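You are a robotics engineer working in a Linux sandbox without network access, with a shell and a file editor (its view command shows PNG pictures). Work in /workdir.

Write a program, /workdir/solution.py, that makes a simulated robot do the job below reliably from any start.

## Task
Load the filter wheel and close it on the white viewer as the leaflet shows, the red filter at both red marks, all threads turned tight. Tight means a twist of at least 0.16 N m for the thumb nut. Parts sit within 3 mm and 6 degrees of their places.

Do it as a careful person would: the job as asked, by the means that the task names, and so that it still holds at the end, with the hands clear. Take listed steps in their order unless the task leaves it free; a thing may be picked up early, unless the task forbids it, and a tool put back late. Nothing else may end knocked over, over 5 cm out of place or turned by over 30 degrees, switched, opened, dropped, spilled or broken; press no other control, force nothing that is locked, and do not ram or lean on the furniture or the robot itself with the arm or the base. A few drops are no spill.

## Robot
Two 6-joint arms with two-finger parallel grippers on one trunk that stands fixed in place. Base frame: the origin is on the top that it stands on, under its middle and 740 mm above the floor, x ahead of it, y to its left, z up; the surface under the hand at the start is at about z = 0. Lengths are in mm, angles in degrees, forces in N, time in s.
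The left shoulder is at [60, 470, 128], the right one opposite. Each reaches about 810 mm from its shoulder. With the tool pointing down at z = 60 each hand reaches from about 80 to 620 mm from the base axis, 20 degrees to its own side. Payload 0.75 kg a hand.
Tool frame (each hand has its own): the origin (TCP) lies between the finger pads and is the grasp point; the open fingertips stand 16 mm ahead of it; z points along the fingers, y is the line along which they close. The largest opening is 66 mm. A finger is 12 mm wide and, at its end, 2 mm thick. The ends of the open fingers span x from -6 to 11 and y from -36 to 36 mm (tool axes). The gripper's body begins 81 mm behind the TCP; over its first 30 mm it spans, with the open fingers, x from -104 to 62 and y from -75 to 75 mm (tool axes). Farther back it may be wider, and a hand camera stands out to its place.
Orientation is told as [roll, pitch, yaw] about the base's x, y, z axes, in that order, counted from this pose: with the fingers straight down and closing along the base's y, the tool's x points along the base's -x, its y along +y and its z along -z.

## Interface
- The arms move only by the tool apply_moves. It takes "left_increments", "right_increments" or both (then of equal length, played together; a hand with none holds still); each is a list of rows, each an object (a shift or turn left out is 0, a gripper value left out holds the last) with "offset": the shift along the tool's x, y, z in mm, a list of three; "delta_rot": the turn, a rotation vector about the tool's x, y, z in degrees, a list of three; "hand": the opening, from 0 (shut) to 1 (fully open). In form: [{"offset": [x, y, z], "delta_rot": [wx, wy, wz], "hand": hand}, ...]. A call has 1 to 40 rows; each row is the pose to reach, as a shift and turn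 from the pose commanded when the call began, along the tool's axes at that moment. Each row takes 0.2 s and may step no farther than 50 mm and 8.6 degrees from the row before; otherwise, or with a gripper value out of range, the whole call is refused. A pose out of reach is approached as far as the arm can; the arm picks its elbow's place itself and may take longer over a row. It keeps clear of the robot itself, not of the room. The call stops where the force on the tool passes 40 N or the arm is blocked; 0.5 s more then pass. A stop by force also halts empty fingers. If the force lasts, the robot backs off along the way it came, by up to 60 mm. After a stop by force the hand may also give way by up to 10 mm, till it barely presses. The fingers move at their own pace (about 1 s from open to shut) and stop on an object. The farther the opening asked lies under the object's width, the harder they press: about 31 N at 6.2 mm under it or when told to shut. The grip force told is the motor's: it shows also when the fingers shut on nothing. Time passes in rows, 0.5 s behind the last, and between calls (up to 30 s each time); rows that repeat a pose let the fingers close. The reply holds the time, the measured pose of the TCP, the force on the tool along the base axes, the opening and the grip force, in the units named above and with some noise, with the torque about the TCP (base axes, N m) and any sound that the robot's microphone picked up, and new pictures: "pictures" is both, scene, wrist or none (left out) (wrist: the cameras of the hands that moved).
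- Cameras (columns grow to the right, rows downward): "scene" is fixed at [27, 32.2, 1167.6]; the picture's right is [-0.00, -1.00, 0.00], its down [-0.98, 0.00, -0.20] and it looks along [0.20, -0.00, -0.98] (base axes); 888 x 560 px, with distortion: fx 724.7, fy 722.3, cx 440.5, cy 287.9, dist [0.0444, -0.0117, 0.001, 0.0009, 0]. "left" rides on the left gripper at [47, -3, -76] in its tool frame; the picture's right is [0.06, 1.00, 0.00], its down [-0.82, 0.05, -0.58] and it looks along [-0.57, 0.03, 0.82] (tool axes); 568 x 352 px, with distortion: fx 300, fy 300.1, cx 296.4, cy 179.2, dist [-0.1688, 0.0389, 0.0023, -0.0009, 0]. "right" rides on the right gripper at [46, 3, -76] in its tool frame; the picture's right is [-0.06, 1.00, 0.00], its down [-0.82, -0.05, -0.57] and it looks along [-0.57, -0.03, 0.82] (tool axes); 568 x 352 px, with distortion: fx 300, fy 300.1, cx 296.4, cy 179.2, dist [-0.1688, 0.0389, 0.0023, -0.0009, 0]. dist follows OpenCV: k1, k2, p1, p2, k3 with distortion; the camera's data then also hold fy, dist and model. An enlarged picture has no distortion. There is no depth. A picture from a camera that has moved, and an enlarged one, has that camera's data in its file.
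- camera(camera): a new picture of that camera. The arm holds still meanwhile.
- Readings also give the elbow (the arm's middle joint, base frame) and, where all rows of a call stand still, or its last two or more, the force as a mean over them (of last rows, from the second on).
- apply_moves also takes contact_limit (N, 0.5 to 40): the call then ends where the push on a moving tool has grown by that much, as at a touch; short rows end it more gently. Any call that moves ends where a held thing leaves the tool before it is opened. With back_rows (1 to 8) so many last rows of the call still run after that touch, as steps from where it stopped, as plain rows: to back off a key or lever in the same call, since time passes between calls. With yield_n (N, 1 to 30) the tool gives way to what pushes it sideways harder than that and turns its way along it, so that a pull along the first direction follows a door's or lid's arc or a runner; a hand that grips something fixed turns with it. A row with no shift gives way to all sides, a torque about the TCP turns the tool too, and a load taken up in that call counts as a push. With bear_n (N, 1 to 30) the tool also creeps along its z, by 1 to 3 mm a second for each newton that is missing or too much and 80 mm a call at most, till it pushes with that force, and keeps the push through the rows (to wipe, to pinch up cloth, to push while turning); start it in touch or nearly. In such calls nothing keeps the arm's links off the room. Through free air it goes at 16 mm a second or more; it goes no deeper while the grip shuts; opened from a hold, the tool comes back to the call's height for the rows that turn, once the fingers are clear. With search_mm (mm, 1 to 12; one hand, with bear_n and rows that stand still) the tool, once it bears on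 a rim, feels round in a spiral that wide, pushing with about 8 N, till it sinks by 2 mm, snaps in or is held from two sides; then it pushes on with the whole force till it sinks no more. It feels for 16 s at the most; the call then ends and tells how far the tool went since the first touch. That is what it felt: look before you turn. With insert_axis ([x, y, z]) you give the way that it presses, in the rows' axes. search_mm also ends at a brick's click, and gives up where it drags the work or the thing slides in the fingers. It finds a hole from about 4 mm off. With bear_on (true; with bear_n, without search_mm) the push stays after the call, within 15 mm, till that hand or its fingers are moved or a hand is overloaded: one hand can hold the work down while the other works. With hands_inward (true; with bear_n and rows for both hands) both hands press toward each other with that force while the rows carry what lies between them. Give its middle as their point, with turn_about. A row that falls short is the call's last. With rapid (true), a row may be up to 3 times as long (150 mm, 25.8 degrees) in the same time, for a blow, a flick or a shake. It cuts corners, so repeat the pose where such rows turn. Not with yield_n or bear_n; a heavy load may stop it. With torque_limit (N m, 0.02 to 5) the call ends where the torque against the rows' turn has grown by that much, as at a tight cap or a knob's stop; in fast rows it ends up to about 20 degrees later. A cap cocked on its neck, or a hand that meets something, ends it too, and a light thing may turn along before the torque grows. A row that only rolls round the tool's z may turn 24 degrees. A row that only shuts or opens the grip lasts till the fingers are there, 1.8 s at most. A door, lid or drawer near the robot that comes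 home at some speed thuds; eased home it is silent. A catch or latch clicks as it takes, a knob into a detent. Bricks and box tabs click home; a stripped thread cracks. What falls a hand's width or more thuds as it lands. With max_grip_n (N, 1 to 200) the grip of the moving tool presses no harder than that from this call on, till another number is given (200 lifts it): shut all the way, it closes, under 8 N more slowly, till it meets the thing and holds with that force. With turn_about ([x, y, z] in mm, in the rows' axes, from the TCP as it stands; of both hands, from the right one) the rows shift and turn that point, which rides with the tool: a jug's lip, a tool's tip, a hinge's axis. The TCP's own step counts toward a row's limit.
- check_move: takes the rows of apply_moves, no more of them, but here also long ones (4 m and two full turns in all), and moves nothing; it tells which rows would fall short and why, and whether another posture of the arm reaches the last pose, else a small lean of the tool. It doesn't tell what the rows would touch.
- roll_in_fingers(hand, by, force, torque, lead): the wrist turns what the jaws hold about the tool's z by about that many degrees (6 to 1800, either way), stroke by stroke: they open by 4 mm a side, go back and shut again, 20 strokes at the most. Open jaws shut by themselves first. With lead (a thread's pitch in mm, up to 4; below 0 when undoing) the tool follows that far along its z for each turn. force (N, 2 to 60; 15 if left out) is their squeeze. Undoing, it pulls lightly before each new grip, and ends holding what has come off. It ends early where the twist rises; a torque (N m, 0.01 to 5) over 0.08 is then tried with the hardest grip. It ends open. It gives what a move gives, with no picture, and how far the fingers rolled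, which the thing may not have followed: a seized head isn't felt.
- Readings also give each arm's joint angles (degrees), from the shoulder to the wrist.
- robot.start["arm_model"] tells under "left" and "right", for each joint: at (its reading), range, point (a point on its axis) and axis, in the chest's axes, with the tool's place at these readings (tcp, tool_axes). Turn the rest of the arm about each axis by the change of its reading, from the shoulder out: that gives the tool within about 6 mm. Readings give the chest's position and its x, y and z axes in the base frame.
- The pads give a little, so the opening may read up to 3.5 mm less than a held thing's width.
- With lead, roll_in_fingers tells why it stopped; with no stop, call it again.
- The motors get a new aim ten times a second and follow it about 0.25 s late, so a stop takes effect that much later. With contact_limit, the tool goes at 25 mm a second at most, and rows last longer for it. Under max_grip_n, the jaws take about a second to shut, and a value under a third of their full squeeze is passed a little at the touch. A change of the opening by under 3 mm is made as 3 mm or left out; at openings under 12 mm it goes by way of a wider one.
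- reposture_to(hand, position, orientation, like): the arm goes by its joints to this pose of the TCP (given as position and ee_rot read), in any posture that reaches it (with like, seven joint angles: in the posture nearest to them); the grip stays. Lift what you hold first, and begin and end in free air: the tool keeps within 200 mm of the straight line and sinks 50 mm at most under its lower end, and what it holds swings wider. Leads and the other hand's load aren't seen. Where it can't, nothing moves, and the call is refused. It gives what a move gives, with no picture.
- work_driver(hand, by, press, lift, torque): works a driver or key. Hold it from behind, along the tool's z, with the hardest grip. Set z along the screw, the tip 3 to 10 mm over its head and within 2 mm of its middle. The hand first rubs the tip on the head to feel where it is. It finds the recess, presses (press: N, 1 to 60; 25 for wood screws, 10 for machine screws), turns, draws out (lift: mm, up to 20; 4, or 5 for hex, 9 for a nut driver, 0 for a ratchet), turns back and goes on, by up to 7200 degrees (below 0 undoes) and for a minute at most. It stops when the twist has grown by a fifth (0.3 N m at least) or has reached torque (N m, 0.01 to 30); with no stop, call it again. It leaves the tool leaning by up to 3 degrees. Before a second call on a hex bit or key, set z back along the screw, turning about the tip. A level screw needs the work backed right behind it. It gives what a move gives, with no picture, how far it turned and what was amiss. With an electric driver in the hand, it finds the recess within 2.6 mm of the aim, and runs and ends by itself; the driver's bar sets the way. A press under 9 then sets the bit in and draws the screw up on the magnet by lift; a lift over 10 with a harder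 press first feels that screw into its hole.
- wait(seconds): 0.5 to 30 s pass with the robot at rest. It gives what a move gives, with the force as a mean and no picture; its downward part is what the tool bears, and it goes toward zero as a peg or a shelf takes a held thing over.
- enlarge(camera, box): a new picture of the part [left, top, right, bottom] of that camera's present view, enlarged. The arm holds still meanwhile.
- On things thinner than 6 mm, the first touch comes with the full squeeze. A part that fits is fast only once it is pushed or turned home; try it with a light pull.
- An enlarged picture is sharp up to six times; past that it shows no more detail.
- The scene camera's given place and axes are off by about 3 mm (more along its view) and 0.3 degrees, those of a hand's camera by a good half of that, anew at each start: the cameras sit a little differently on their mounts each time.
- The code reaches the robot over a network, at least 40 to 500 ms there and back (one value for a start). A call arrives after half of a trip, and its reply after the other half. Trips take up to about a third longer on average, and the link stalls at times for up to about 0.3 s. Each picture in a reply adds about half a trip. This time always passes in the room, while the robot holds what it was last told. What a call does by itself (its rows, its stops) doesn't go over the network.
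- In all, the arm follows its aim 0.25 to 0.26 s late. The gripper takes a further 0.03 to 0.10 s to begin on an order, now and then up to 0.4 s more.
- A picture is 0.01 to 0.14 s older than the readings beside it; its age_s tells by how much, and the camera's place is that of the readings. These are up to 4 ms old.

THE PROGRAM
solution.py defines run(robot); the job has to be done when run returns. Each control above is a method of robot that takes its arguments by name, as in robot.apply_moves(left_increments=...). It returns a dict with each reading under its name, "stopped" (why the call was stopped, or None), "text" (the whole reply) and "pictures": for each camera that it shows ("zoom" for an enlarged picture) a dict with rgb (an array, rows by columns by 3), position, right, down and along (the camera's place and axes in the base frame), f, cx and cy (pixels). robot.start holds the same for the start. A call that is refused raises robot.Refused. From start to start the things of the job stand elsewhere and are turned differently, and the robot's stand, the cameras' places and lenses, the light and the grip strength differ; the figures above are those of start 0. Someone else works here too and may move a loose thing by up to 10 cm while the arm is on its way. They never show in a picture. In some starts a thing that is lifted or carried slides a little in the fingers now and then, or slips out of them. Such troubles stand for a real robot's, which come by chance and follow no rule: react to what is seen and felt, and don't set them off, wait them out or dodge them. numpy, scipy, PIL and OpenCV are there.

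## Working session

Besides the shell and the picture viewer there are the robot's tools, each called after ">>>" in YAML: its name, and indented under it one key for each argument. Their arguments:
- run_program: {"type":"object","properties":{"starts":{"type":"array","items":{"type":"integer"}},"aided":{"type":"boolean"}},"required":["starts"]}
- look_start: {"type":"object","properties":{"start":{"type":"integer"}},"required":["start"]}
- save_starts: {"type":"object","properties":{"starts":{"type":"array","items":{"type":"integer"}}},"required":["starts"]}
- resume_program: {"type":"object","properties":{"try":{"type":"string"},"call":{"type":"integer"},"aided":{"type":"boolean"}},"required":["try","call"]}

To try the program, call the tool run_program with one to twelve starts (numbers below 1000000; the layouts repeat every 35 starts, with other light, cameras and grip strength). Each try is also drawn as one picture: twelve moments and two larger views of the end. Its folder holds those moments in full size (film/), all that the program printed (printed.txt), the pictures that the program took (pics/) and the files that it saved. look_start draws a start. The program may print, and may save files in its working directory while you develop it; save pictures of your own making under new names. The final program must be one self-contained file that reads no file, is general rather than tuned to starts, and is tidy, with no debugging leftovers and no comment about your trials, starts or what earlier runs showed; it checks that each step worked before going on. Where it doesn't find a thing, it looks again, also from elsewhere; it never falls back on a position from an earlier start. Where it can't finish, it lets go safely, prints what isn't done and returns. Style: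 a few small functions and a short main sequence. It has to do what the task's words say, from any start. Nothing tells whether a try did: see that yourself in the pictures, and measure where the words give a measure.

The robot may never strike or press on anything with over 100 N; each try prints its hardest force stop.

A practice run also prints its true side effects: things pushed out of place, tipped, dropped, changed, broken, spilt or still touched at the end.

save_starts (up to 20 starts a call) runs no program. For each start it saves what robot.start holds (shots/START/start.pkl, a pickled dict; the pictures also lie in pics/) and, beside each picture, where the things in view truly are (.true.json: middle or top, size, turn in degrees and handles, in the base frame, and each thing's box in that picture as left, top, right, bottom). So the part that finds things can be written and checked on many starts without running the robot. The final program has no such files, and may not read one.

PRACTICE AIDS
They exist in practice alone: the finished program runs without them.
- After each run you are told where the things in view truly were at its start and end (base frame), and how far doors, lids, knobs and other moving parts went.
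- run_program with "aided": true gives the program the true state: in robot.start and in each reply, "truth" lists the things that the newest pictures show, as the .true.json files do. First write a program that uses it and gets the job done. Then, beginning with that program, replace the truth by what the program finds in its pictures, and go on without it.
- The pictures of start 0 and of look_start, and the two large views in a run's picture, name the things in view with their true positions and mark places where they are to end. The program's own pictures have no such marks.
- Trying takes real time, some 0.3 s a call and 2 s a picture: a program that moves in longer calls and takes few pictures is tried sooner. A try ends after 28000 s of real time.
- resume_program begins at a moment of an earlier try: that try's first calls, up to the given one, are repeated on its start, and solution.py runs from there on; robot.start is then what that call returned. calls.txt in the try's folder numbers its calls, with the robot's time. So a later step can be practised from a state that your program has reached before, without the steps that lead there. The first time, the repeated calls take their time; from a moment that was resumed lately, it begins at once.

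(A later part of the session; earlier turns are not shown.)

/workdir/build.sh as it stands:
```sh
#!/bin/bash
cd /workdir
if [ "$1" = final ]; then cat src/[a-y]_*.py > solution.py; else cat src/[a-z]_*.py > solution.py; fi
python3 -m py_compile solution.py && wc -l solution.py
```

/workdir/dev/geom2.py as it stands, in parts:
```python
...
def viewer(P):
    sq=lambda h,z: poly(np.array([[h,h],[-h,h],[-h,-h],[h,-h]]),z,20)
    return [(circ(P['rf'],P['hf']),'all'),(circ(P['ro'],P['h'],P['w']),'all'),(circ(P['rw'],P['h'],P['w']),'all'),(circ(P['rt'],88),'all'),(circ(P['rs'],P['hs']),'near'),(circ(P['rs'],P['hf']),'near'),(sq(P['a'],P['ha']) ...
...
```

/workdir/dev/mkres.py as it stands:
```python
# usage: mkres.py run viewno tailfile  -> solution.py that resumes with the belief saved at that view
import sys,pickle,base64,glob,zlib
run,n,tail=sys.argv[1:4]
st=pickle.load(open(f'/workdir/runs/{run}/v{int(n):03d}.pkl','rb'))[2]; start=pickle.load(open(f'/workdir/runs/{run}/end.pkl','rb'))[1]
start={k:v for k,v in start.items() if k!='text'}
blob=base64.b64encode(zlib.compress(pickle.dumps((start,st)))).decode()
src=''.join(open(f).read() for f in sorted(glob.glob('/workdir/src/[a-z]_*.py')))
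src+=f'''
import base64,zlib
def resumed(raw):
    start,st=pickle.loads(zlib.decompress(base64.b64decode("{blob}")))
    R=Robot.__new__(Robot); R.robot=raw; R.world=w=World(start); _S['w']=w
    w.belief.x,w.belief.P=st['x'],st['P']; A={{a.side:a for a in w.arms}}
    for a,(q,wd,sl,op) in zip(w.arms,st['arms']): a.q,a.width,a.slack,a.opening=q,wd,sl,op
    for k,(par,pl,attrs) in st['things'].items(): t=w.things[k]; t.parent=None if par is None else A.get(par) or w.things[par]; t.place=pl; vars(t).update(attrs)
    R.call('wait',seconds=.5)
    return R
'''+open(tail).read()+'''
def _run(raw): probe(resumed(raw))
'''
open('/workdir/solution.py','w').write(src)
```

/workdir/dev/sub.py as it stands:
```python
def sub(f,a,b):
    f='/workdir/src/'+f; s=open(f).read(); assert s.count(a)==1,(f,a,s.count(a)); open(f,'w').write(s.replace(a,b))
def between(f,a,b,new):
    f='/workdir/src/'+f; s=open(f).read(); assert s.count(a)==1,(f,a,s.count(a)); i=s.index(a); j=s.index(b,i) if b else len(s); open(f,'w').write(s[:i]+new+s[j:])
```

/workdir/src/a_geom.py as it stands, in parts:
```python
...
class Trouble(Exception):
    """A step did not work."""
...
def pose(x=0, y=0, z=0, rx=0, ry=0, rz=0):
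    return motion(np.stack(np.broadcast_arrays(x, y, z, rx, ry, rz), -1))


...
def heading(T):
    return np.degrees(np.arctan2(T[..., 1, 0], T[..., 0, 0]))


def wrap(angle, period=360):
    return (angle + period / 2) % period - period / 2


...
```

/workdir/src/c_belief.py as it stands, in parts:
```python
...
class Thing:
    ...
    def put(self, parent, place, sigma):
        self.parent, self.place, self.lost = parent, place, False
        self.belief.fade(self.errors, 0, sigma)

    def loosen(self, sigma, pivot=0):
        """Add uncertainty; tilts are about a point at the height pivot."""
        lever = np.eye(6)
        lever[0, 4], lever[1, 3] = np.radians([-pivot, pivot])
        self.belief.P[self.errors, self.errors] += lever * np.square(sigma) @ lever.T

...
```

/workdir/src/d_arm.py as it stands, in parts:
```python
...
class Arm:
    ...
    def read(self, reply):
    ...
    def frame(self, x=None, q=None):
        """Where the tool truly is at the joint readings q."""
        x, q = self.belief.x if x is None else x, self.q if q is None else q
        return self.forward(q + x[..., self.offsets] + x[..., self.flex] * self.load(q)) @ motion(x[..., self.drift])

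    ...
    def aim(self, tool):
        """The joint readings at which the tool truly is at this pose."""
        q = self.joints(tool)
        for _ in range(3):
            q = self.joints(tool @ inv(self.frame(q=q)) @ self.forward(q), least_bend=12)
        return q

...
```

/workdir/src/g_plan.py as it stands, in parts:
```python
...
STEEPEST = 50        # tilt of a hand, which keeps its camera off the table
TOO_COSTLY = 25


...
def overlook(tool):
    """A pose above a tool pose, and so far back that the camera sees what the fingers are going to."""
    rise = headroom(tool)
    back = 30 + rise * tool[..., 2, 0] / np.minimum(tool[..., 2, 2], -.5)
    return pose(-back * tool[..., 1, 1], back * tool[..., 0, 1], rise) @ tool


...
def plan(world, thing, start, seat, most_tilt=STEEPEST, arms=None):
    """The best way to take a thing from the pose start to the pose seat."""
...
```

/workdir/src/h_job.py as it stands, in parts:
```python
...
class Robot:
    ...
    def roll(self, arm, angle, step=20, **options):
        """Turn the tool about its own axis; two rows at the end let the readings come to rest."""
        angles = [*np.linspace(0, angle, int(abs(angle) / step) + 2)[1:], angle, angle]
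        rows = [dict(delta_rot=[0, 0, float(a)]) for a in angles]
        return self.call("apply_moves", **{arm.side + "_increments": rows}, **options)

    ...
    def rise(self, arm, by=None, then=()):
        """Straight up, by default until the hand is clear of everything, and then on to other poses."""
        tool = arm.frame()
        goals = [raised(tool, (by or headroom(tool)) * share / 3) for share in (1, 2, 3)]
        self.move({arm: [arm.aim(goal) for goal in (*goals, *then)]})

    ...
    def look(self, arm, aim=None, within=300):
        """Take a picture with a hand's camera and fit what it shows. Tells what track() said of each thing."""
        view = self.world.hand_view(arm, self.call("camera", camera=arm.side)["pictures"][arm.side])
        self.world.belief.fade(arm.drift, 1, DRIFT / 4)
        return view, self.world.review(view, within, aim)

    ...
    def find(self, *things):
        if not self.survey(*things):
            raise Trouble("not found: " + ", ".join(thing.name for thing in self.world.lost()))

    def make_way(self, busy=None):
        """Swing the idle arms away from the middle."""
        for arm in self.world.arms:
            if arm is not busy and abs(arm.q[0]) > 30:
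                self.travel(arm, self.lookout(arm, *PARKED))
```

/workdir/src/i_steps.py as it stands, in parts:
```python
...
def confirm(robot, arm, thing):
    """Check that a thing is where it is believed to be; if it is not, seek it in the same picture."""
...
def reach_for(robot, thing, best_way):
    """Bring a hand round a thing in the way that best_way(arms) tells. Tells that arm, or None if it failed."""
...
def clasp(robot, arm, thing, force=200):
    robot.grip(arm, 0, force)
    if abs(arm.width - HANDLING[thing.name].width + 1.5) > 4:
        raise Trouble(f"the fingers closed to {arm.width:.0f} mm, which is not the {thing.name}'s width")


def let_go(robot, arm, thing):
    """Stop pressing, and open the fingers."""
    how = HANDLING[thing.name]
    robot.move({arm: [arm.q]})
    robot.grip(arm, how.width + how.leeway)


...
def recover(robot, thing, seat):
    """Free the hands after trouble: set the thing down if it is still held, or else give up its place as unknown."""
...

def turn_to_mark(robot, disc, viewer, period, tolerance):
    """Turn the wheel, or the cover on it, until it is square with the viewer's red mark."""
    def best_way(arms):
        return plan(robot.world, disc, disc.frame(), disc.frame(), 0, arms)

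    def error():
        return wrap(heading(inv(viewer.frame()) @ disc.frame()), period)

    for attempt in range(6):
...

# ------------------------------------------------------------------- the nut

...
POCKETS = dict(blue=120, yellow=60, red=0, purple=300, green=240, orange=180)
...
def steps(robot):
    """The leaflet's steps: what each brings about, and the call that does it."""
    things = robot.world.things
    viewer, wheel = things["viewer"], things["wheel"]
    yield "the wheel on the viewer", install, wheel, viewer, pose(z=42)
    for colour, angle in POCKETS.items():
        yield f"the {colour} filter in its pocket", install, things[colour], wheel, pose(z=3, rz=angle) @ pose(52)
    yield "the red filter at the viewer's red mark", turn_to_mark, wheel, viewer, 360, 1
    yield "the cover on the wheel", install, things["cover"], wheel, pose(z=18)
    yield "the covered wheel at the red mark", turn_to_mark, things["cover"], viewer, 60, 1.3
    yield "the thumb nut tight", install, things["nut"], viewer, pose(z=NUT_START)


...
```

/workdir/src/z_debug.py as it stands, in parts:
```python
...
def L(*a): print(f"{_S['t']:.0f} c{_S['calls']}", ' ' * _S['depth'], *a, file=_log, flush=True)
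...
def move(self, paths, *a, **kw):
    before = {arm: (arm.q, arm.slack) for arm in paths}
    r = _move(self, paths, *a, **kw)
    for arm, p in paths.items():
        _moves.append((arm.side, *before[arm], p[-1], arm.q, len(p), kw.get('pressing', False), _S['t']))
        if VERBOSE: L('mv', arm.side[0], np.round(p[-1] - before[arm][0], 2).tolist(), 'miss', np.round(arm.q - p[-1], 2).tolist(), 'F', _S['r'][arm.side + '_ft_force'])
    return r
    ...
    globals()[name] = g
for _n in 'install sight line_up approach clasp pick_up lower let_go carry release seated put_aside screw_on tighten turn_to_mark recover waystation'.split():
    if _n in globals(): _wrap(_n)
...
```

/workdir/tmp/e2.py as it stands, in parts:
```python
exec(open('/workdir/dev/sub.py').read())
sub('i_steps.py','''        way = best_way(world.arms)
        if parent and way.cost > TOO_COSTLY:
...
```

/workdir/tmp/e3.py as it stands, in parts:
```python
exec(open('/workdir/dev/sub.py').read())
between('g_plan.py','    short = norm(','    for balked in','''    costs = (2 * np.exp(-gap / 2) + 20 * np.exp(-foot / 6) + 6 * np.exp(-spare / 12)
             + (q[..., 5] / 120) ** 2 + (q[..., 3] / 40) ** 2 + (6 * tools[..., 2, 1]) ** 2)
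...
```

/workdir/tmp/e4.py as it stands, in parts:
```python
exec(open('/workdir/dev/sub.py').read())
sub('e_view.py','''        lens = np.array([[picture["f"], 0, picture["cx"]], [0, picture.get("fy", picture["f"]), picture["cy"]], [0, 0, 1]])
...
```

View /workdir/runs/044_start163/film.png

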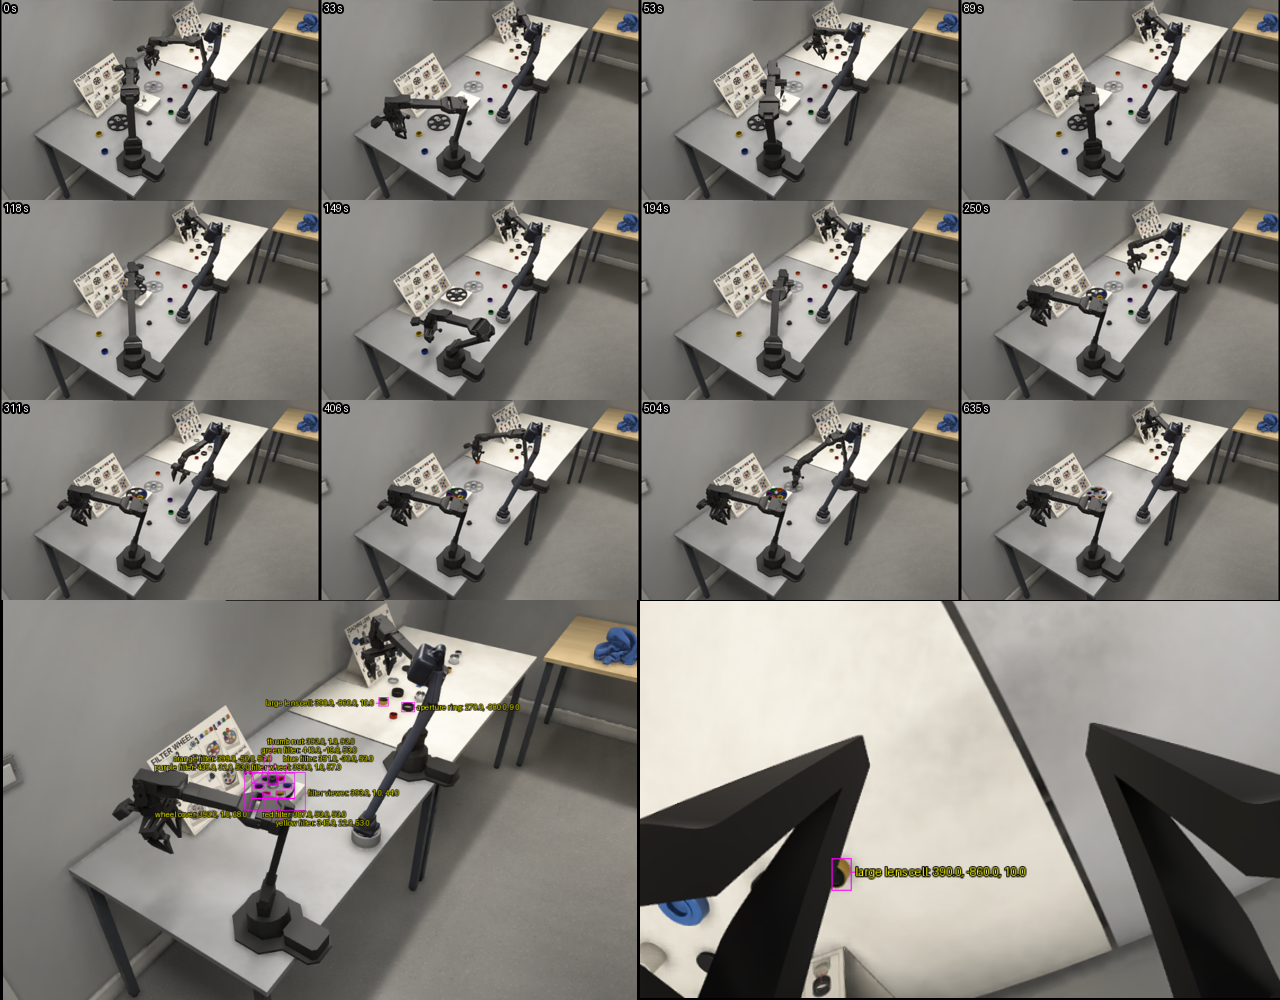

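```bash
cd /workdir && grep -B12 -A8 "TROUBLE the nut slipped" runs/043_start150/log.txt | cut -c1-170; echo; grep -B14 "TROUBLE the nut slipped" runs/044_start163/log.txt | cut -c1-170; echo; grep -l "nut slipped out" runs/*/log.txt; for s in 026_start74 035_start120 024_start88 028_start97 034_start101 041_start137 026_start69 043_start147 043_start155; do echo $s $(grep "found viewer\|> install wheel\|> install blue" runs/$s/log.txt | awk '{print $1,$4,$5}' | paste -sd'|'); done
```

```text
568 c362    roll -299.6 got -298.9 Mz -0.02 w 60.2 0.0 nutz 80.3
568 c363    v128 cov 0.86/0/w0.44/b2 [-0.2 -0.2  0.  -0.1 -0.1 -0.1] | nut 0.79/0/w0.64/b1 | nut 0.79/0/w0.64/b7 | nut 0.78/0/w0.63/b12 | vie 0.88/0/w0.05/b1 [ 0.1  0.  -
569 c364    mv l [0.07, 0.0, 0.0, -0.2, 0.28, 0.0] miss [-0.04, -0.07, 0.08, -0.22, 0.19, -0.19] F [-1.7, 1.1, -2.1]
570 c365    mv l [0.02, 0.0, 0.0, 0.29, -0.26, 0.0] miss [0.01, 0.02, 0.14, 0.02, -0.55, -0.17] F [0.7, -2.7, -1.4]
571 c366    mv l [0.05, -0.36, 0.0, -0.17, 0.45, 0.45] miss [-0.04, 0.11, -0.24, 0.17, 0.64, -0.35] F [1.7, -2.0, -2.5]
572 c367    mv l [0.04, 0.0, 0.0, -0.17, -0.4, 0.35] miss [0.02, -0.18, 0.02, 0.03, 0.07, 0.21] F [2.8, -4.1, -1.4]
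572 c367    settle 4 [-0.3 -0.1 -1.8  0.   0.   0.2]
572 c367    > clasp left nut
574 c368    width 28.7 q [ -53.6   53.    37.     0.1   91.  -148.7]
577 c369    STOPPED stopped in row 7 (left hand): the held thing left the tool; the commanded pose is now the measured one
577 c369    TEXT stopped in row 7 (left hand): the held thing left the tool; the commanded pose is now the measured one
577 c369    roll 298.7 got 77.2 Mz -0.03 w 0.0 25.0 nutz 80.3
577 c369    TROUBLE the nut slipped out of the fingers
577 c369   > recover nut
579 c370   > screw_on nut viewer
579 c370    > sight left nut
582 c371     mv l [1.39, -8.19, 10.94, 0.78, -2.18, 67.13] miss [-0.04, -0.11, -0.8, 0.18, 0.28, -0.09] F [6.2, -10.2, 0.0]
582 c372     v129 nut 0.74/0/w0.62/b3 | nut 0.74/0/w0.62/b6 | nut 0.74/0/w0.62/b9 | cov 0.89/5/w0.58/b1 [ 0.1 -0.5  0.4  0.3  0.1  0.1] | lea 1.00/1/w0.20/b1 | vie 0.98/0
582 c372    < sight True
582 c372    > approach left nut
585 c374     mv l [0.27, 8.69, -14.1, -0.12, 5.98, 0.26] miss [0.08, -1.99, 1.73, -0.15, -0.64, 0.19] F [-4.7, 7.6, -2.5]

588 c329     misfit nut [ 0.8 -0.3] [-0.7 -0.3 -0.4 -0.  -0.3 -0.3]
588 c329    < lower True
594 c330    roll 134.3 got 133.8 Mz 0.01 w 29.1 17.5 nutz 85.3
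594 c330    > let_go left nut
596 c331     mv l [0.0, 0.0, 0.0, 0.0, 0.0, 0.0] miss [0.0, -0.65, 1.29, -0.03, -0.77, 0.2] F [6.3, -9.1, 7.5]
602 c333    roll -300.2 got -300.0 Mz 0.0 w 60.1 0.1 nutz 84.8
602 c334    v125 cov 0.88/8/w0.42/b4 [-0.1  3.6 -0.7 -0.3  0.  -0.2] | nut 0.84/1/w0.68/b1 | vie 0.95/0/w0.07/b1 [-0.   0.1 -0.1  0.  -0.  -0. ]
604 c335    mv l [-0.06, -0.31, 0.0, 0.25, 0.0, 0.0] miss [-0.07, -0.02, 0.2, 0.05, 0.06, -0.38] F [2.0, -2.0, -2.7]
604 c335    settle 1 [-0.3  0.7  0.9  0.2  0.3 -0.3]
604 c335    > clasp left nut
607 c336    width 29.2 q [ -54.    66.4   11.9   -0.7  102.2 -150.2]
610 c337    STOPPED stopped in row 7 (left hand): the held thing left the tool; the commanded pose is now the measured one
610 c337    TEXT stopped in row 7 (left hand): the held thing left the tool; the commanded pose is now the measured one
610 c337    roll 300.2 got 66.3 Mz -0.01 w 10.7 0.0 nutz 84.6
610 c337    TROUBLE the nut slipped out of the fingers

runs/043_start150/log.txt
runs/044_start163/log.txt
026_start74 7 found viewer|7 install wheel|37 found viewer|130 install blue
035_start120 6 found viewer|41 install wheel|57 found viewer|113 install blue
024_start88 5 found viewer|35 install wheel|41 found viewer|111 install blue
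028_start97 6 found viewer|46 install wheel|74 found viewer|147 install blue
034_start101 6 found viewer|6 install wheel|48 found viewer|120 install blue
041_start137 7 found viewer|7 install wheel|60 found viewer|114 install blue
026_start69 7 found viewer|34 install wheel|80 install blue|737 found viewer
043_start147 5 found viewer|49 install wheel|58 found viewer|61 found viewer|115 install blue
043_start155 50 found viewer|50 install wheel|108 found viewer|156 install blue
```

```bash
cd /workdir && for d in runs/044_*; do echo "== $d"; grep -h "TROUBLE\|DOUBT\|< lower False\|< release False\|< approach False\|< sight False\|waystation\|line_up False" $d/log.txt | sed -E 's/ +/ /g' | cut -c1-70 | paste -sd'|'; awk '/> tighten/{f=1} f&&/Mz/{for(i=1;i<=NF;i++) if($i=="Mz") printf "%s ", $(i+1)} END{print ""}' $d/log.txt; done
```

```text
== runs/044_start156
96 c65 < approach False
0.11 0.31 0.25 0.3 
== runs/044_start157
361 c257 < lower False
0.16 0.17 0.23 0.24 0.27 0.3 
== runs/044_start158

0.16 0.19 0.31 0.35 
== runs/044_start159

0.05 0.3 0.31 0.33 
== runs/044_start160
465 c286 > waystation nut
0.05 0.25 0.28 0.32 
== runs/044_start161
465 c324 TROUBLE the fingers do not get round the nut
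0.06 0.32 0.29 0.29 
== runs/044_start162
169 c83 > waystation yellow|229 c107 < approach False
0.17 0.28 0.29 0.32 
== runs/044_start163
77 c25 < sight False|175 c88 < line_up False over 14.4|530 c305 > waystation nut|610 c337 TROUBLE the nut slipped out of the fingers|626 c350 TROUBLE the nut could not be put in its place

== runs/044_start164
318 c227 TROUBLE a move was stopped: stopped in row 5 (right hand): th|366 c268 > waystation nut|460 c328 < lower False
0.15 0.23 0.25 0.29 0.32 
== runs/044_start165

-0.02 0.31 0.29 0.32 
== runs/044_start166

0.03 0.25 0.26 0.29 
== runs/044_start167
80 c48 < approach False|81 c50 DOUBT left|81 c50 < sight False|351 c280 > waystation nut|379 c292 TROUBLE a move was stopped: stopped in row 12 (left hand): th|379 c292 TROUBLE a move was stopped: stopped in row 12 (left hand): th|379 c292 TROUBLE a move was stopped: stopped in row 12 (left hand): th
0.06 0.29 0.3 0.3 
```

```bash
cd /workdir && cat > tmp/e5.py <<'E'
exec(open('/workdir/dev/sub.py').read())
between('i_steps.py','def turn_to_mark(','# ------------------------------------------------------------------- the nut','''def by_the_hub(robot, disc, most_tilt, action):
    """Take the wheel, or the cover on it, by its hub, do action(arm), let go and look at it."""
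    try:
        arm = reach_for(robot, disc, lambda arms: plan(robot.world, disc, disc.frame(), disc.frame(), most_tilt, arms))
        if arm:
            clasp(robot, arm, disc)
            action(arm)
            let_go(robot, arm, disc)
            robot.rise(arm, then=[overlook(arm.frame())])
            disc.loosen((0, 0, 0, 0, 0, 2))
            confirm(robot, arm, disc)
    except Trouble:
        recover(robot, disc, disc.frame())


def draw_near(robot, wheel, viewer):
    """Slide the viewer a little toward the nearer arm, if it is too far off for an upright hand."""
    def away():
        return min((viewer.frame()[:2, 3] - arm.base[:2] for arm in robot.world.arms), key=norm)

    def slide(arm):
        tool, shift = arm.frame(), away() / norm(away()) * max(FARTHEST - 12 - norm(away()), -42)
        robot.move({arm: [arm.aim(pose(*shift) @ tool)]}, pace=.15)
        viewer.put(None, pose(*(arm.frame() - tool)[:2, 3]) @ viewer.frame(), (3, 3, .3, .1, .1, 3))

    for _ in range(5):
        robot.find(wheel)
        if norm(away()) < FARTHEST:
            return
        by_the_hub(robot, wheel, 30, slide)
    raise Trouble("the viewer is out of reach")


def turn_to_mark(robot, disc, viewer, period, tolerance):
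    """Turn the wheel, or the cover on it, until it is square with the viewer's red mark."""
    def error():
        return wrap(heading(inv(viewer.frame()) @ disc.frame()), period)

    def turn(arm):
        for _ in range(3):
            disc.loosen((0, 0, 0, 0, 0, 2))
            robot.look(arm, disc)
            if abs(error()) < .4:
                return
            before = arm.q[5]
            robot.roll(arm, error())
            disc.place = disc.place @ pose(rz=before - arm.q[5])

    for attempt in range(6):
        robot.find(disc)
        if abs(error()) < tolerance + .2 * attempt:
            return
        by_the_hub(robot, disc, 0, turn)
    raise Trouble(f"the {disc.name} could not be turned to the red mark")


''')
sub('i_steps.py','''    for colour, angle in POCKETS.items():
''','''    yield "the viewer within reach", draw_near, wheel, viewer
    for colour, angle in POCKETS.items():
''')
sub('g_plan.py','TOO_COSTLY = 25\n','FARTHEST = 562       # from a shoulder, for an upright hand on the viewer\'s post\nTOO_COSTLY = 25\n')
sub('z_debug.py',"turn_to_mark recover waystation","turn_to_mark recover waystation draw_near by_the_hub")
E
python3 tmp/e5.py; ./build.sh; awk 'length>120{print FILENAME": "FNR": "length}' src/[a-y]_*.py
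```

```text
1585 solution.py
```

>>> run_program:
  starts: [163]

```text
start 163: the program ran to its end; ended at 751 s after 398 calls; force stops 0; side effects: none; picture: runs/045_start163/film.png
truly, at the start (base frame, mm): filter viewer middle [310.0, 22.0, 44.0], turned -178.0 degrees; filter wheel middle [344.0, 268.0, 15.0], turned -63.0 degrees; red filter middle [169.0, -332.0, 8.0], turned -136.0 degrees; yellow filter middle [380.0, 424.0, 8.0], turned 122.0 degrees; blue filter middle [251.0, 512.0, 8.0], turned -74.0 degrees; orange filter middle [448.0, -367.0, 8.0], turned 85.0 degrees; green filter middle [101.0, -8.0, 8.0], turned 84.0 degrees; purple filter middle [178.0, -121.0, 8.0], turned 143.0 degrees; wheel cover middle [377.0, -199.0, 8.0], turned -89.0 degrees; thumb nut middle [168.0, 162.0, 9.0], turned -75.0 degrees; leaflet middle [604.0, 113.0, 133.0], turned -86.0 degrees
truly, at the end (base frame, mm): filter viewer middle [309.0, 23.0, 44.0], turned -178.0 degrees; filter wheel middle [309.0, 24.0, 57.0], turned -178.0 degrees; red filter middle [307.0, 75.0, 53.0], turned 83.0 degrees; yellow filter middle [263.0, 48.0, 53.0], turned 70.0 degrees; blue filter middle [265.0, -4.0, 53.0], turned 174.0 degrees; orange filter middle [311.0, -28.0, 53.0], turned 134.0 degrees; green filter middle [355.0, -1.0, 53.0], turned -7.0 degrees; purple filter middle [353.0, 51.0, 53.0], turned 91.0 degrees; wheel cover middle [309.0, 24.0, 68.0], turned -58.0 degrees; thumb nut middle [309.0, 23.0, 86.0], turned -50.0 degrees; aperture ring middle [270.0, -880.0, 9.0], turned -90.0 degrees; large lens cell middle [390.0, -860.0, 10.0], turned -90.0 degrees
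```

```bash
cd /workdir && grep -B8 -m1 "> install blue" runs/044_start163/log.txt | cut -c1-140; for d in runs/045_*; do grep -h "TROUBLE\|DOUBT\|< lower False\|< release False\|< approach False\|< sight False\|waystation\|line_up False" $d/log.txt | sed -E 's/ +/ /g' | cut -c1-70 | paste -sd'|'; done
```

```text
139 c67     mv l [0.0, 0.0, 0.0, 0.0, 0.0, 0.0] miss [-0.16, -0.23, 0.33, 0.33, -0.35, -0.11] F [2.5, -3.3, -2.8]
143 c69    mv l [2.28, -9.92, 7.58, -0.27, 2.54, 2.09] miss [0.22, 0.52, -0.94, -0.16, 0.4, 0.26] F [7.2, -9.2, 0.8]
143 c70    v35 whe 0.91/2/w0.56/b4 [-1.6  0.9  0.1 -0.1  0.2 -0.1] | vie 0.96/5/w0.31/b2 [-1.   0.2 -0.9 -0.1  0.2  0.1]
143 c70   < release True
143 c70   > seated wheel viewer
143 c70    misfit wheel [0.3 0.8] [ 0.2  0.2  0.7 -0.   0.1 -0.2]
143 c70   < seated True
143 c70  wheelyaw -0.2
143 c70  > install blue wheel
```

```bash
cd /workdir && cat > tmp/tail.py <<'E'
def probe(R):
    R.look(R.world.arms[0])
    for _, step, *parts in list(steps(R))[1:]:
        step(R, *parts); L('viewer at', R.world.things['viewer'].frame()[:3,3], heading(R.world.things['viewer'].frame()))
    R.make_way()
E
python3 dev/mkres.py 044_start163 35 tmp/tail.py
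```

```text
(no output)
```

>>> resume_program:
  try: "044_start163"
  call: 70

```text
start 163: the program ran to its end; ended at 937 s after 425 calls; force stops 0; side effects: none; picture: runs/046_start163/film.png
truly, at the start (base frame, mm): filter viewer middle [310.0, 22.0, 44.0], turned -178.0 degrees; filter wheel middle [344.0, 268.0, 15.0], turned -63.0 degrees; red filter middle [169.0, -332.0, 8.0], turned -136.0 degrees; yellow filter middle [380.0, 424.0, 8.0], turned 122.0 degrees; blue filter middle [251.0, 512.0, 8.0], turned -74.0 degrees; orange filter middle [448.0, -367.0, 8.0], turned 85.0 degrees; green filter middle [101.0, -8.0, 8.0], turned 84.0 degrees; purple filter middle [178.0, -121.0, 8.0], turned 143.0 degrees; wheel cover middle [377.0, -199.0, 8.0], turned -89.0 degrees; thumb nut middle [168.0, 162.0, 9.0], turned -75.0 degrees; leaflet middle [604.0, 113.0, 133.0], turned -86.0 degrees
truly, at the end (base frame, mm): filter viewer middle [381.0, -16.0, 44.0], turned -172.0 degrees; filter wheel middle [381.0, -15.0, 57.0], turned -172.0 degrees; red filter middle [374.0, 36.0, 53.0], turned 106.0 degrees; yellow filter middle [333.0, 4.0, 53.0], turned 49.0 degrees; blue filter middle [340.0, -47.0, 53.0], turned 56.0 degrees; orange filter middle [388.0, -67.0, 53.0], turned 140.0 degrees; green filter middle [429.0, -35.0, 53.0], turned 0.0 degrees; purple filter middle [422.0, 16.0, 53.0], turned 119.0 degrees; wheel cover middle [381.0, -15.0, 68.0], turned -53.0 degrees; thumb nut middle [381.0, -16.0, 86.0], turned -148.0 degrees; aperture ring middle [270.0, -880.0, 9.0], turned -90.0 degrees; large lens cell middle [390.0, -860.0, 10.0], turned -90.0 degrees
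```

```bash
cd /workdir && sed -n 1,62p runs/046_start163/log.txt | cut -c1-190;  grep -h "TROUBLE\|DOUBT\|< lower False\|< release False\|< approach False\|< sight False\|waystation\|line_up False\|wheelyaw\|viewer at" runs/046_start163/log.txt | sed -E 's/ +/ /g' | cut -c1-70 | paste -sd'|'; ./build.sh
```

```text
145 c2  v1 whe 0.91/2/w0.57/b4 [-1.   1.6 -0.6 -0.1  0.1  0. ] | vie 0.96/10/w0.30/b2 [-0.8  0.4 -1.4 -0.   0.2  0.2]
145 c2  > draw_near wheel viewer
145 c2   > by_the_hub wheel
145 c2    > sight right wheel
152 c3     mv l [74.64, -47.71, 32.98, 6.03, 34.72, -34.85] miss [0.54, 0.18, -0.03, -0.51, -0.12, 0.62] F [4.9, 2.5, 2.1]
158 c4     mv r [82.5, 40.73, -21.33, -5.87, -46.31, 23.16] miss [0.05, 0.41, -0.24, -0.83, -0.15, 0.18] F [-3.4, -6.4, -0.2]
158 c5     v2 whe 0.93/4/w0.62/b18 [-9.   3.2  1.1  0.7  0.2 -2.8] | vie 0.88/3/w0.24/b1 [ 0.4 -0.4 -0.4 -0.3  0.1  0.1]
158 c5    < sight True
158 c5    > approach right wheel
162 c7     mv r [-2.0, 8.96, -11.53, 1.24, 3.19, 0.28] miss [-0.01, -0.16, 0.14, -0.31, 0.02, -0.23] F [0.9, 1.0, 2.8]
162 c8     v3 whe 0.92/0/w0.41/b3 [-0.2 -0.3  0.2 -0.  -0.  -0. ] | vie 0.94/1/w0.17/b1 [ 0.1 -0.  -0.2 -0.   0.1  0.1]
162 c8     settle 0 [ 0.2 -1.  -0.8  0.3 -0.1 -0.3]
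164 c9     mv r [0.0, 1.17, 3.66, 0.0, -4.93, 0.8] miss [-0.05, -0.04, -0.16, 0.06, 0.43, -0.14] F [0.8, 0.7, 3.0]
164 c10     v4 whe 0.94/1/w0.39/b3 [-0.3  0.3  0.2  0.  -0.1 -0. ] | vie 0.93/1/w0.13/b1 [ 0.2 -0.1 -0.  -0.1 -0.2 -0.1]
167 c11     mv r [-0.2, 0.0, 0.0, 0.8, 0.0, -0.43] miss [0.21, 0.14, 0.05, -0.03, -0.2, 0.35] F [1.0, 2.9, 2.4]
168 c12     mv r [-0.04, 0.0, 0.0, -0.56, 0.0, 0.0] miss [-0.07, 0.01, 0.15, 0.38, -0.09, -0.04] F [1.5, 2.5, 2.2]
168 c12     settle 2 [ 0.9  0.3  0.6 -0.3  0.4  0.1]
168 c12    < approach True
168 c12    > clasp right wheel
170 c13    width 27.8 q [55.9 49.4 51.7 -4.3 66.5 24.8]
172 c14    mv r [0.11, -6.21, 10.97, -0.29, -4.72, 0.68] miss [-0.06, 0.59, -0.95, 0.16, -1.12, -0.51] F [14.6, 19.8, -3.5]
172 c14    > let_go right wheel
173 c15     mv r [0.0, 0.0, 0.0, 0.0, 0.0, 0.0] miss [0.04, -0.09, 0.18, -0.09, -0.17, 0.18] F [13.1, 19.7, -4.1]
177 c17    mv r [1.93, -11.12, 7.46, -0.3, 3.87, 1.64] miss [-0.05, 0.02, -0.27, 0.23, 0.41, 0.04] F [4.5, 7.1, 0.7]
177 c18    v5 whe 0.93/1/w0.60/b8 [ 1.2 -0.8  0.8 -0.1 -0.   0.6] | cov 0.98/2/w0.18/b3 [-0.  -1.6  0.7 -0.2 -0.2 -0. ] | vie 0.98/1/w0.22/b2 [ 0.1 -0.2 -0.  -0.1  0.   1.1]
177 c18  viewer at [386.2 -15.4  -0.1] 97.57729874354041
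177 c18  > install blue wheel
177 c18   > seated blue wheel
177 c18   < seated False
177 c18   > sight left blue
184 c19    mv r [-83.05, -35.25, 11.15, 6.1, 49.36, -24.3] miss [-0.59, 0.1, -0.19, 0.25, -0.19, -0.52] F [4.6, -1.8, 2.6]
190 c20    mv l [-31.91, 2.5, 31.28, 9.18, -33.87, -146.59] miss [0.43, 0.57, -0.49, 0.03, -0.02, 0.62] F [0.3, 0.0, 2.3]
190 c21    v6 blu 0.97/3/w0.94/b3 [-2.4  0.2 -0.5 -0.1 -0.   3. ]
190 c21   < sight True
190 c21   > approach left blue
194 c23    mv l [8.58, 0.48, 17.61, 2.42, -18.82, 1.28] miss [-0.06, 0.05, 0.36, 0.03, -0.37, -0.16] F [1.0, -0.2, 2.5]
194 c24    v7 blu 0.98/1/w0.98/b4 [-0.3 -0.  -1.   0.  -0.1 -0.9]
194 c24    settle 0 [-0.3  0.9  1.1 -0.3 -0.  -0.8]
196 c25    mv l [-0.12, 3.49, 1.6, 0.89, -5.19, -0.64] miss [0.17, -0.25, 0.16, -0.03, -0.04, -0.28] F [0.1, 0.9, 2.6]
196 c26    v8 blu 0.97/1/w0.97/b3 [-0.   0.5 -0.1  0.  -0.2 -0.1]
196 c26    settle 0 [-0.8  0.4 -1.1 -0.1  0.1 -0.6]
196 c26   < approach True
196 c26   > pick_up left blue
196 c26    > clasp left blue
199 c27    width 38.4 q [   2.6    5.   131.5   11.7   56.7 -139.7]
200 c28    mv l [-0.0, -3.37, -1.6, -0.65, 4.89, 1.24] miss [-0.23, -0.39, -0.04, 0.04, -0.01, -0.03] F [0.5, -0.5, -4.7]
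200 c29    v9 blu 1.00/0/w0.81/b5 [-0.1 -0.3 -0.3  0.2 -0.2  0. ]
204 c30    mv l [-0.0, -9.97, -10.06, -1.39, 19.74, 4.1] miss [0.08, 0.1, -0.01, -0.11, -0.27, -0.18] F [0.4, 0.6, -3.0]
204 c30   > carry blue wheel
204 c30    > sight left wheel
214 c32     mv l [-57.8, 52.16, -66.92, -19.73, -7.8, 179.31] miss [0.06, 0.2, -0.39, 0.06, 0.05, -0.12] F [-4.8, 7.7, -2.3]
214 c33     v10 whe 0.98/2/w0.39/b4 [-1.3 -1.   0.6 -0.1 -0.1  0.2] | blu 0.97/1/w0.79/b1 [ 0.2 -0.1 -0.1 -0.3 -0.  -0. ] | vie 0.76/0/w0.15/b1 [-0.   0.2 -0.1  0.1  0.1 -0. ]
214 c33    < sight True
217 c34    mv l [-2.87, 10.62, -10.43, 0.37, -0.57, -3.0] miss [-0.07, -0.38, 0.7, -0.04, 0.02, 0.32] F [0.9, -0.3, 1.8]
217 c34   > line_up blue wheel
217 c35    v11 blu 0.94/0/w0.75/b1 [-0.1 -0.  -0.1 -0.2  0.2 -0. ] | whe 0.73/4/w0.16/b2 [-0.1 -0.   1.  -0.3 -0.  -0.3] | whe 0.73/3/w0.16/b9 [-0.1 -0.   1.  -0.3 -0.  -0.3] | whe 0.73/3/w0
220 c36    mv l [0.12, 0.0, 0.0, -0.18, -0.85, 0.19] miss [-0.01, 0.39, 0.1, 0.06, 0.44, 0.03] F [-5.4, 8.0, -0.8]
220 c37    v12 blu 0.93/0/w0.73/b1 [ 0.  -0.1  0.1 -0.2  0.1 -0. ] | whe 0.79/5/w0.15/b2 [-0.1  0.2 -0.8  0.  -0.2 -0.1] | whe 0.78/5/w0.15/b9 [-0.1  0.3 -0.9 -0.  -0.2 -0. ] | whe 0.78/5/w0
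222 c38    mv l [0.05, 0.0, 0.0, -0.26, -0.53, 0.12] miss [0.16, 0.05, -0.1, -0.05, 0.05, 0.17] F [-3.0, 3.2, -0.6]
224 c39    mv l [-0.16, 0.0, 0.0, 0.05, 0.05, -0.18] miss [0.11, -0.02, 0.06, -0.05, -0.36, 0.24] F [2.0, -2.7, 0.5]
225 c40    mv l [-0.11, 0.0, 0.0, 0.05, 0.31, -0.24] miss [-0.04, 0.13, -0.23, 0.09, 0.62, -0.36] F [-4.7, 8.2, -0.9]
225 c41    v13 blu 0.91/0/w0.72/b1 [-0.1  0.1 -0.1 -0.   0.1 -0. ] | whe 0.76/5/w0.15/b2 [ 0.6 -0.1 -0.5  0.1 -0.2  0.1] | whe 0.77/2/w0.15/b9 [ 0.6 -0.1 -0.4  0.1 -0.2  0. ] | whe 0.77/2/w0
177 c18 viewer at [386.2 -15.4 -0.1] 97.57729874354041|241 c52 wheelyaw -1.7|241 c52 viewer at [386.4 -16. -0.2] 97.413125839823|297 c87 wheelyaw -3.1|297 c87 viewer at [387. -16.5 -0.2] 97.59068155367872|362 c122 wheelyaw -6.6|362 c122 viewer at [387.8 -15.8 -0.4] 97.54674633336002|407 c153 wheelyaw -8.1|407 c153 viewer at [386.7 -16.3 -0.4] 97.2330088470289|460 c186 wheelyaw -9.0|460 c186 viewer at [387.3 -16.7 -0.4] 97.24694400916165|496 c209 wheelyaw -10.1|496 c209 viewer at [386.4 -15.4 -0.4] 97.49121300670924|530 c232 wheelyaw -0.0|530 c232 viewer at [387. -15.6 -0.4] 97.36880078458188|575 c262 wheelyaw 0.0|575 c262 viewer at [387.4 -15.8 -0.4] 97.23496291179613|575 c262 wheelyaw 0.0|575 c262 viewer at [387.4 -15.8 -0.4] 97.23496291179613|575 c262 > waystation nut|665 c300 < approach False|722 c330 TROUBLE the nut slipped out of the fingers|854 c388 TROUBLE the fingers do not get round the nut|929 c424 wheelyaw 0.0|929 c424 viewer at [386.3 -17.2 -0.5] 97.36193800386287
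1585 solution.py
```

```bash
cd /workdir && awk '/> install nut/{f=1} f' runs/046_start163/log.txt | grep -E "roll|TROUBLE|STOPPED|width|settle|False" | sed -E 's/ +/ /g' | cut -c1-110 | sed -n 1,70p; grep -c "left the tool" runs/0[234]*/log.txt | grep -v ":0" | paste -sd' '
```

```text
610 c268 settle 0 [-0.8 0. -2.5 -0. -0.1 -0.7]
619 c275 settle 5 [ 0.2 -0.5 2.3 -0.5 -0.2 0.4]
621 c276 width 28.7 q [-67.6 16.9 115. -5.3 45. 48.6]
654 c292 settle 1 [ 0.3 0.9 3.8 -0. 0.1 -0. ]
663 c299 settle 5 [0.8 0. 3.7 0.1 0. 0.2]
665 c300 < approach False
674 c306 settle 1 [-0.6 0.6 3.3 -0.3 0.1 -0.2]
678 c309 settle 1 [ 0.8 0.5 0. 0. -0.1 0.1]
680 c310 width 27.9 q [ 69. 46.7 65.4 1.3 69.3 -75.3]
704 c322 roll 160.6 got 160.3 Mz 0.05 w 28.3 17.8 nutz 85.3
712 c325 roll -299.9 got -299.7 Mz 0.0 w 60.3 0.1 nutz 84.7
716 c328 settle 2 [-0.5 0.1 -0.5 0. -0.2 -0.2]
718 c329 width 28.3 q [ 54. 57.5 28.1 1.2 95. -149.9]
722 c330 STOPPED stopped in row 11 (right hand): the held thing left the tool; the commanded pose is now the m
722 c330 roll 299.9 got 127.4 Mz 0.0 w 0.0 25.8 nutz 84.7
722 c330 TROUBLE the nut slipped out of the fingers
735 c337 settle 1 [-0.8 0.5 2. -0.2 0. -0. ]
743 c344 settle 5 [ 0.7 0.2 0.5 -0.1 0.6 -0.1]
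745 c345 width 28.3 q [ 54.2 58.2 27.8 1.1 95.3 -20. ]
750 c346 roll 170.0 got 169.3 Mz 0.09 w 28.3 14.6 nutz 84.4
758 c349 roll -299.9 got -299.6 Mz 0.02 w 60.5 0.1 nutz 83.8
760 c351 settle 1 [-0.5 -0.1 -1.4 -0.1 -0.3 -0. ]
763 c352 width 28.3 q [ 54.2 57.7 28.5 0.9 94.7 -149.8]
773 c353 roll 299.8 got 299.3 Mz 0.06 w 28.3 15.7 nutz 83.6
781 c356 roll -299.5 got -299.0 Mz 0.01 w 60.3 0.0 nutz 82.6
786 c360 settle 3 [-0.1 -0. 0.2 0.3 0.1 -0.1]
788 c361 width 28.3 q [ 54. 56.7 31. 1.3 92.6 -149.7]
795 c362 roll 299.7 got 299.5 Mz 0.03 w 28.3 15.9 nutz 82.5
803 c365 roll -299.8 got -299.3 Mz -0.01 w 60.3 0.2 nutz 81.4
808 c369 settle 3 [-0.4 -0.2 -0.3 0.2 -0.2 0. ]
810 c370 width 28.3 q [ 54. 57.3 29.4 1.5 94.2 -148.9]
819 c371 roll 298.9 got 298.5 Mz 0.07 w 28.3 16.0 nutz 81.4
826 c374 roll -299.7 got -299.2 Mz 0.04 w 60.5 0.1 nutz 80.4
830 c377 settle 2 [-0.2 0.3 1.7 -0. -0. -0.3]
832 c378 width 28.5 q [ 54.2 56.9 30.7 1.2 93.2 -149.6]
839 c379 roll 299.6 got 299.2 Mz 0.1 w 28.3 15.5 nutz 80.3
846 c382 roll -300.1 got -299.8 Mz 0.0 w 60.5 0.2 nutz 79.3
854 c388 settle 5 [ 1.2 -0.2 -6.7 0.5 0.9 -0.1]
854 c388 TROUBLE the fingers do not get round the nut
865 c393 settle 0 [ 0.8 1.2 -3.6 -0.3 -0.1 -0. ]
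868 c395 settle 0 [-1.1 -0.9 1.2 0.2 0.2 -0.1]
871 c396 width 29.2 q [54.2 57.9 30.1 0.9 93.4 9.8]
875 c397 roll 140.2 got 139.8 Mz 0.05 w 29.2 14.0 nutz 79.3
882 c400 roll -299.6 got -299.3 Mz 0.01 w 60.2 0.1 nutz 78.8
884 c402 settle 1 [ 0.7 0.3 0.8 -0.2 -0.2 0.1]
887 c403 width 29.1 q [ 54.2 57.9 29.2 1.2 94.6 -149.4]
894 c404 roll 299.4 got 299.0 Mz 0.07 w 29.1 16.1 nutz 78.8
901 c407 roll -299.7 got -299.5 Mz -0.02 w 60.1 0.0 nutz 77.8
904 c409 settle 1 [-0.1 0. -1.5 -0.2 -0.2 0. ]
906 c410 width 29.2 q [ 54.2 57.6 29.9 0.9 93.2 -149.9]
910 c411 STOPPED stopped in row 8 (right hand): the torque grew by the amount asked; the commanded pose is now
910 c411 roll 299.9 got 77.1 Mz -0.07 w 28.5 13.1 nutz 77.6
911 c412 roll 2.5 got 1.5 Mz 0.07 w 28.1 32.0 nutz 77.4
913 c413 roll 2.5 got 1.9 Mz 0.12 w 28.1 32.1 nutz 77.4
914 c414 roll 2.5 got 2.5 Mz 0.18 w 28.1 32.0 nutz 77.4
916 c415 roll 2.5 got 2.2 Mz 0.17 w 28.1 31.6 nutz 77.4
917 c416 roll 2.5 got 2.2 Mz 0.2 w 28.1 32.1 nutz 77.4
919 c417 roll 2.5 got 2.7 Mz 0.23 w 28.1 31.4 nutz 77.4
921 c418 roll 2.5 got 2.1 Mz 0.26 w 28.1 32.3 nutz 77.4
922 c419 roll 2.5 got 2.6 Mz 0.3 w 28.1 31.6 nutz 77.4
924 c420 roll 2.5 got 2.4 Mz 0.25 w 27.9 32.3 nutz 77.4
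runs/020_start43/log.txt:4 runs/024_start60/log.txt:3 runs/024_start64/log.txt:5 runs/026_start69/log.txt:2 runs/028_start94/log.txt:2 runs/030_start67/log.txt:2 runs/031_start101/log.txt:6 runs/031_start102/log.txt:3 runs/031_start110/log.txt:14 runs/033_start105/log.txt:3 runs/034_start102/log.txt:3 runs/034_start113/log.txt:3 runs/034_start116/log.txt:4 runs/035_start123/log.txt:4 runs/037_start123/log.txt:3 runs/041_start138/log.txt:4 runs/043_start150/log.txt:5 runs/043_start155/log.txt:4 runs/044_start163/log.txt:2 runs/044_start164/log.txt:3 runs/044_start167/log.txt:5 runs/046_start163/log.txt:2
```

```bash
cd /workdir && cp solution.py wip/sol_047.py && cat > dev/b2.sh <<'E'
#!/bin/bash
for d in runs/$1_*; do echo "== $d $(head -c 150 $d/printed.txt)"; grep -h "TROUBLE\|DOUBT\|< lower False\|< release False\|< approach False\|< sight False\|waystation\|line_up False\|by_the_hub\|Traceback" $d/log.txt | sed -E 's/ +/ /g; s/TROUBLE a move was stopped: stopped in row [0-9]+ //' | cut -c1-64 | uniq | head -n 16 | paste -sd'|'; awk '/> tighten/{f=1} f&&/Mz/{for(i=1;i<=NF;i++) if($i=="Mz") printf "%s ", $(i+1)} END{print ""}' $d/log.txt; done
E
chmod +x dev/b2.sh
```

```text
(no output)
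```

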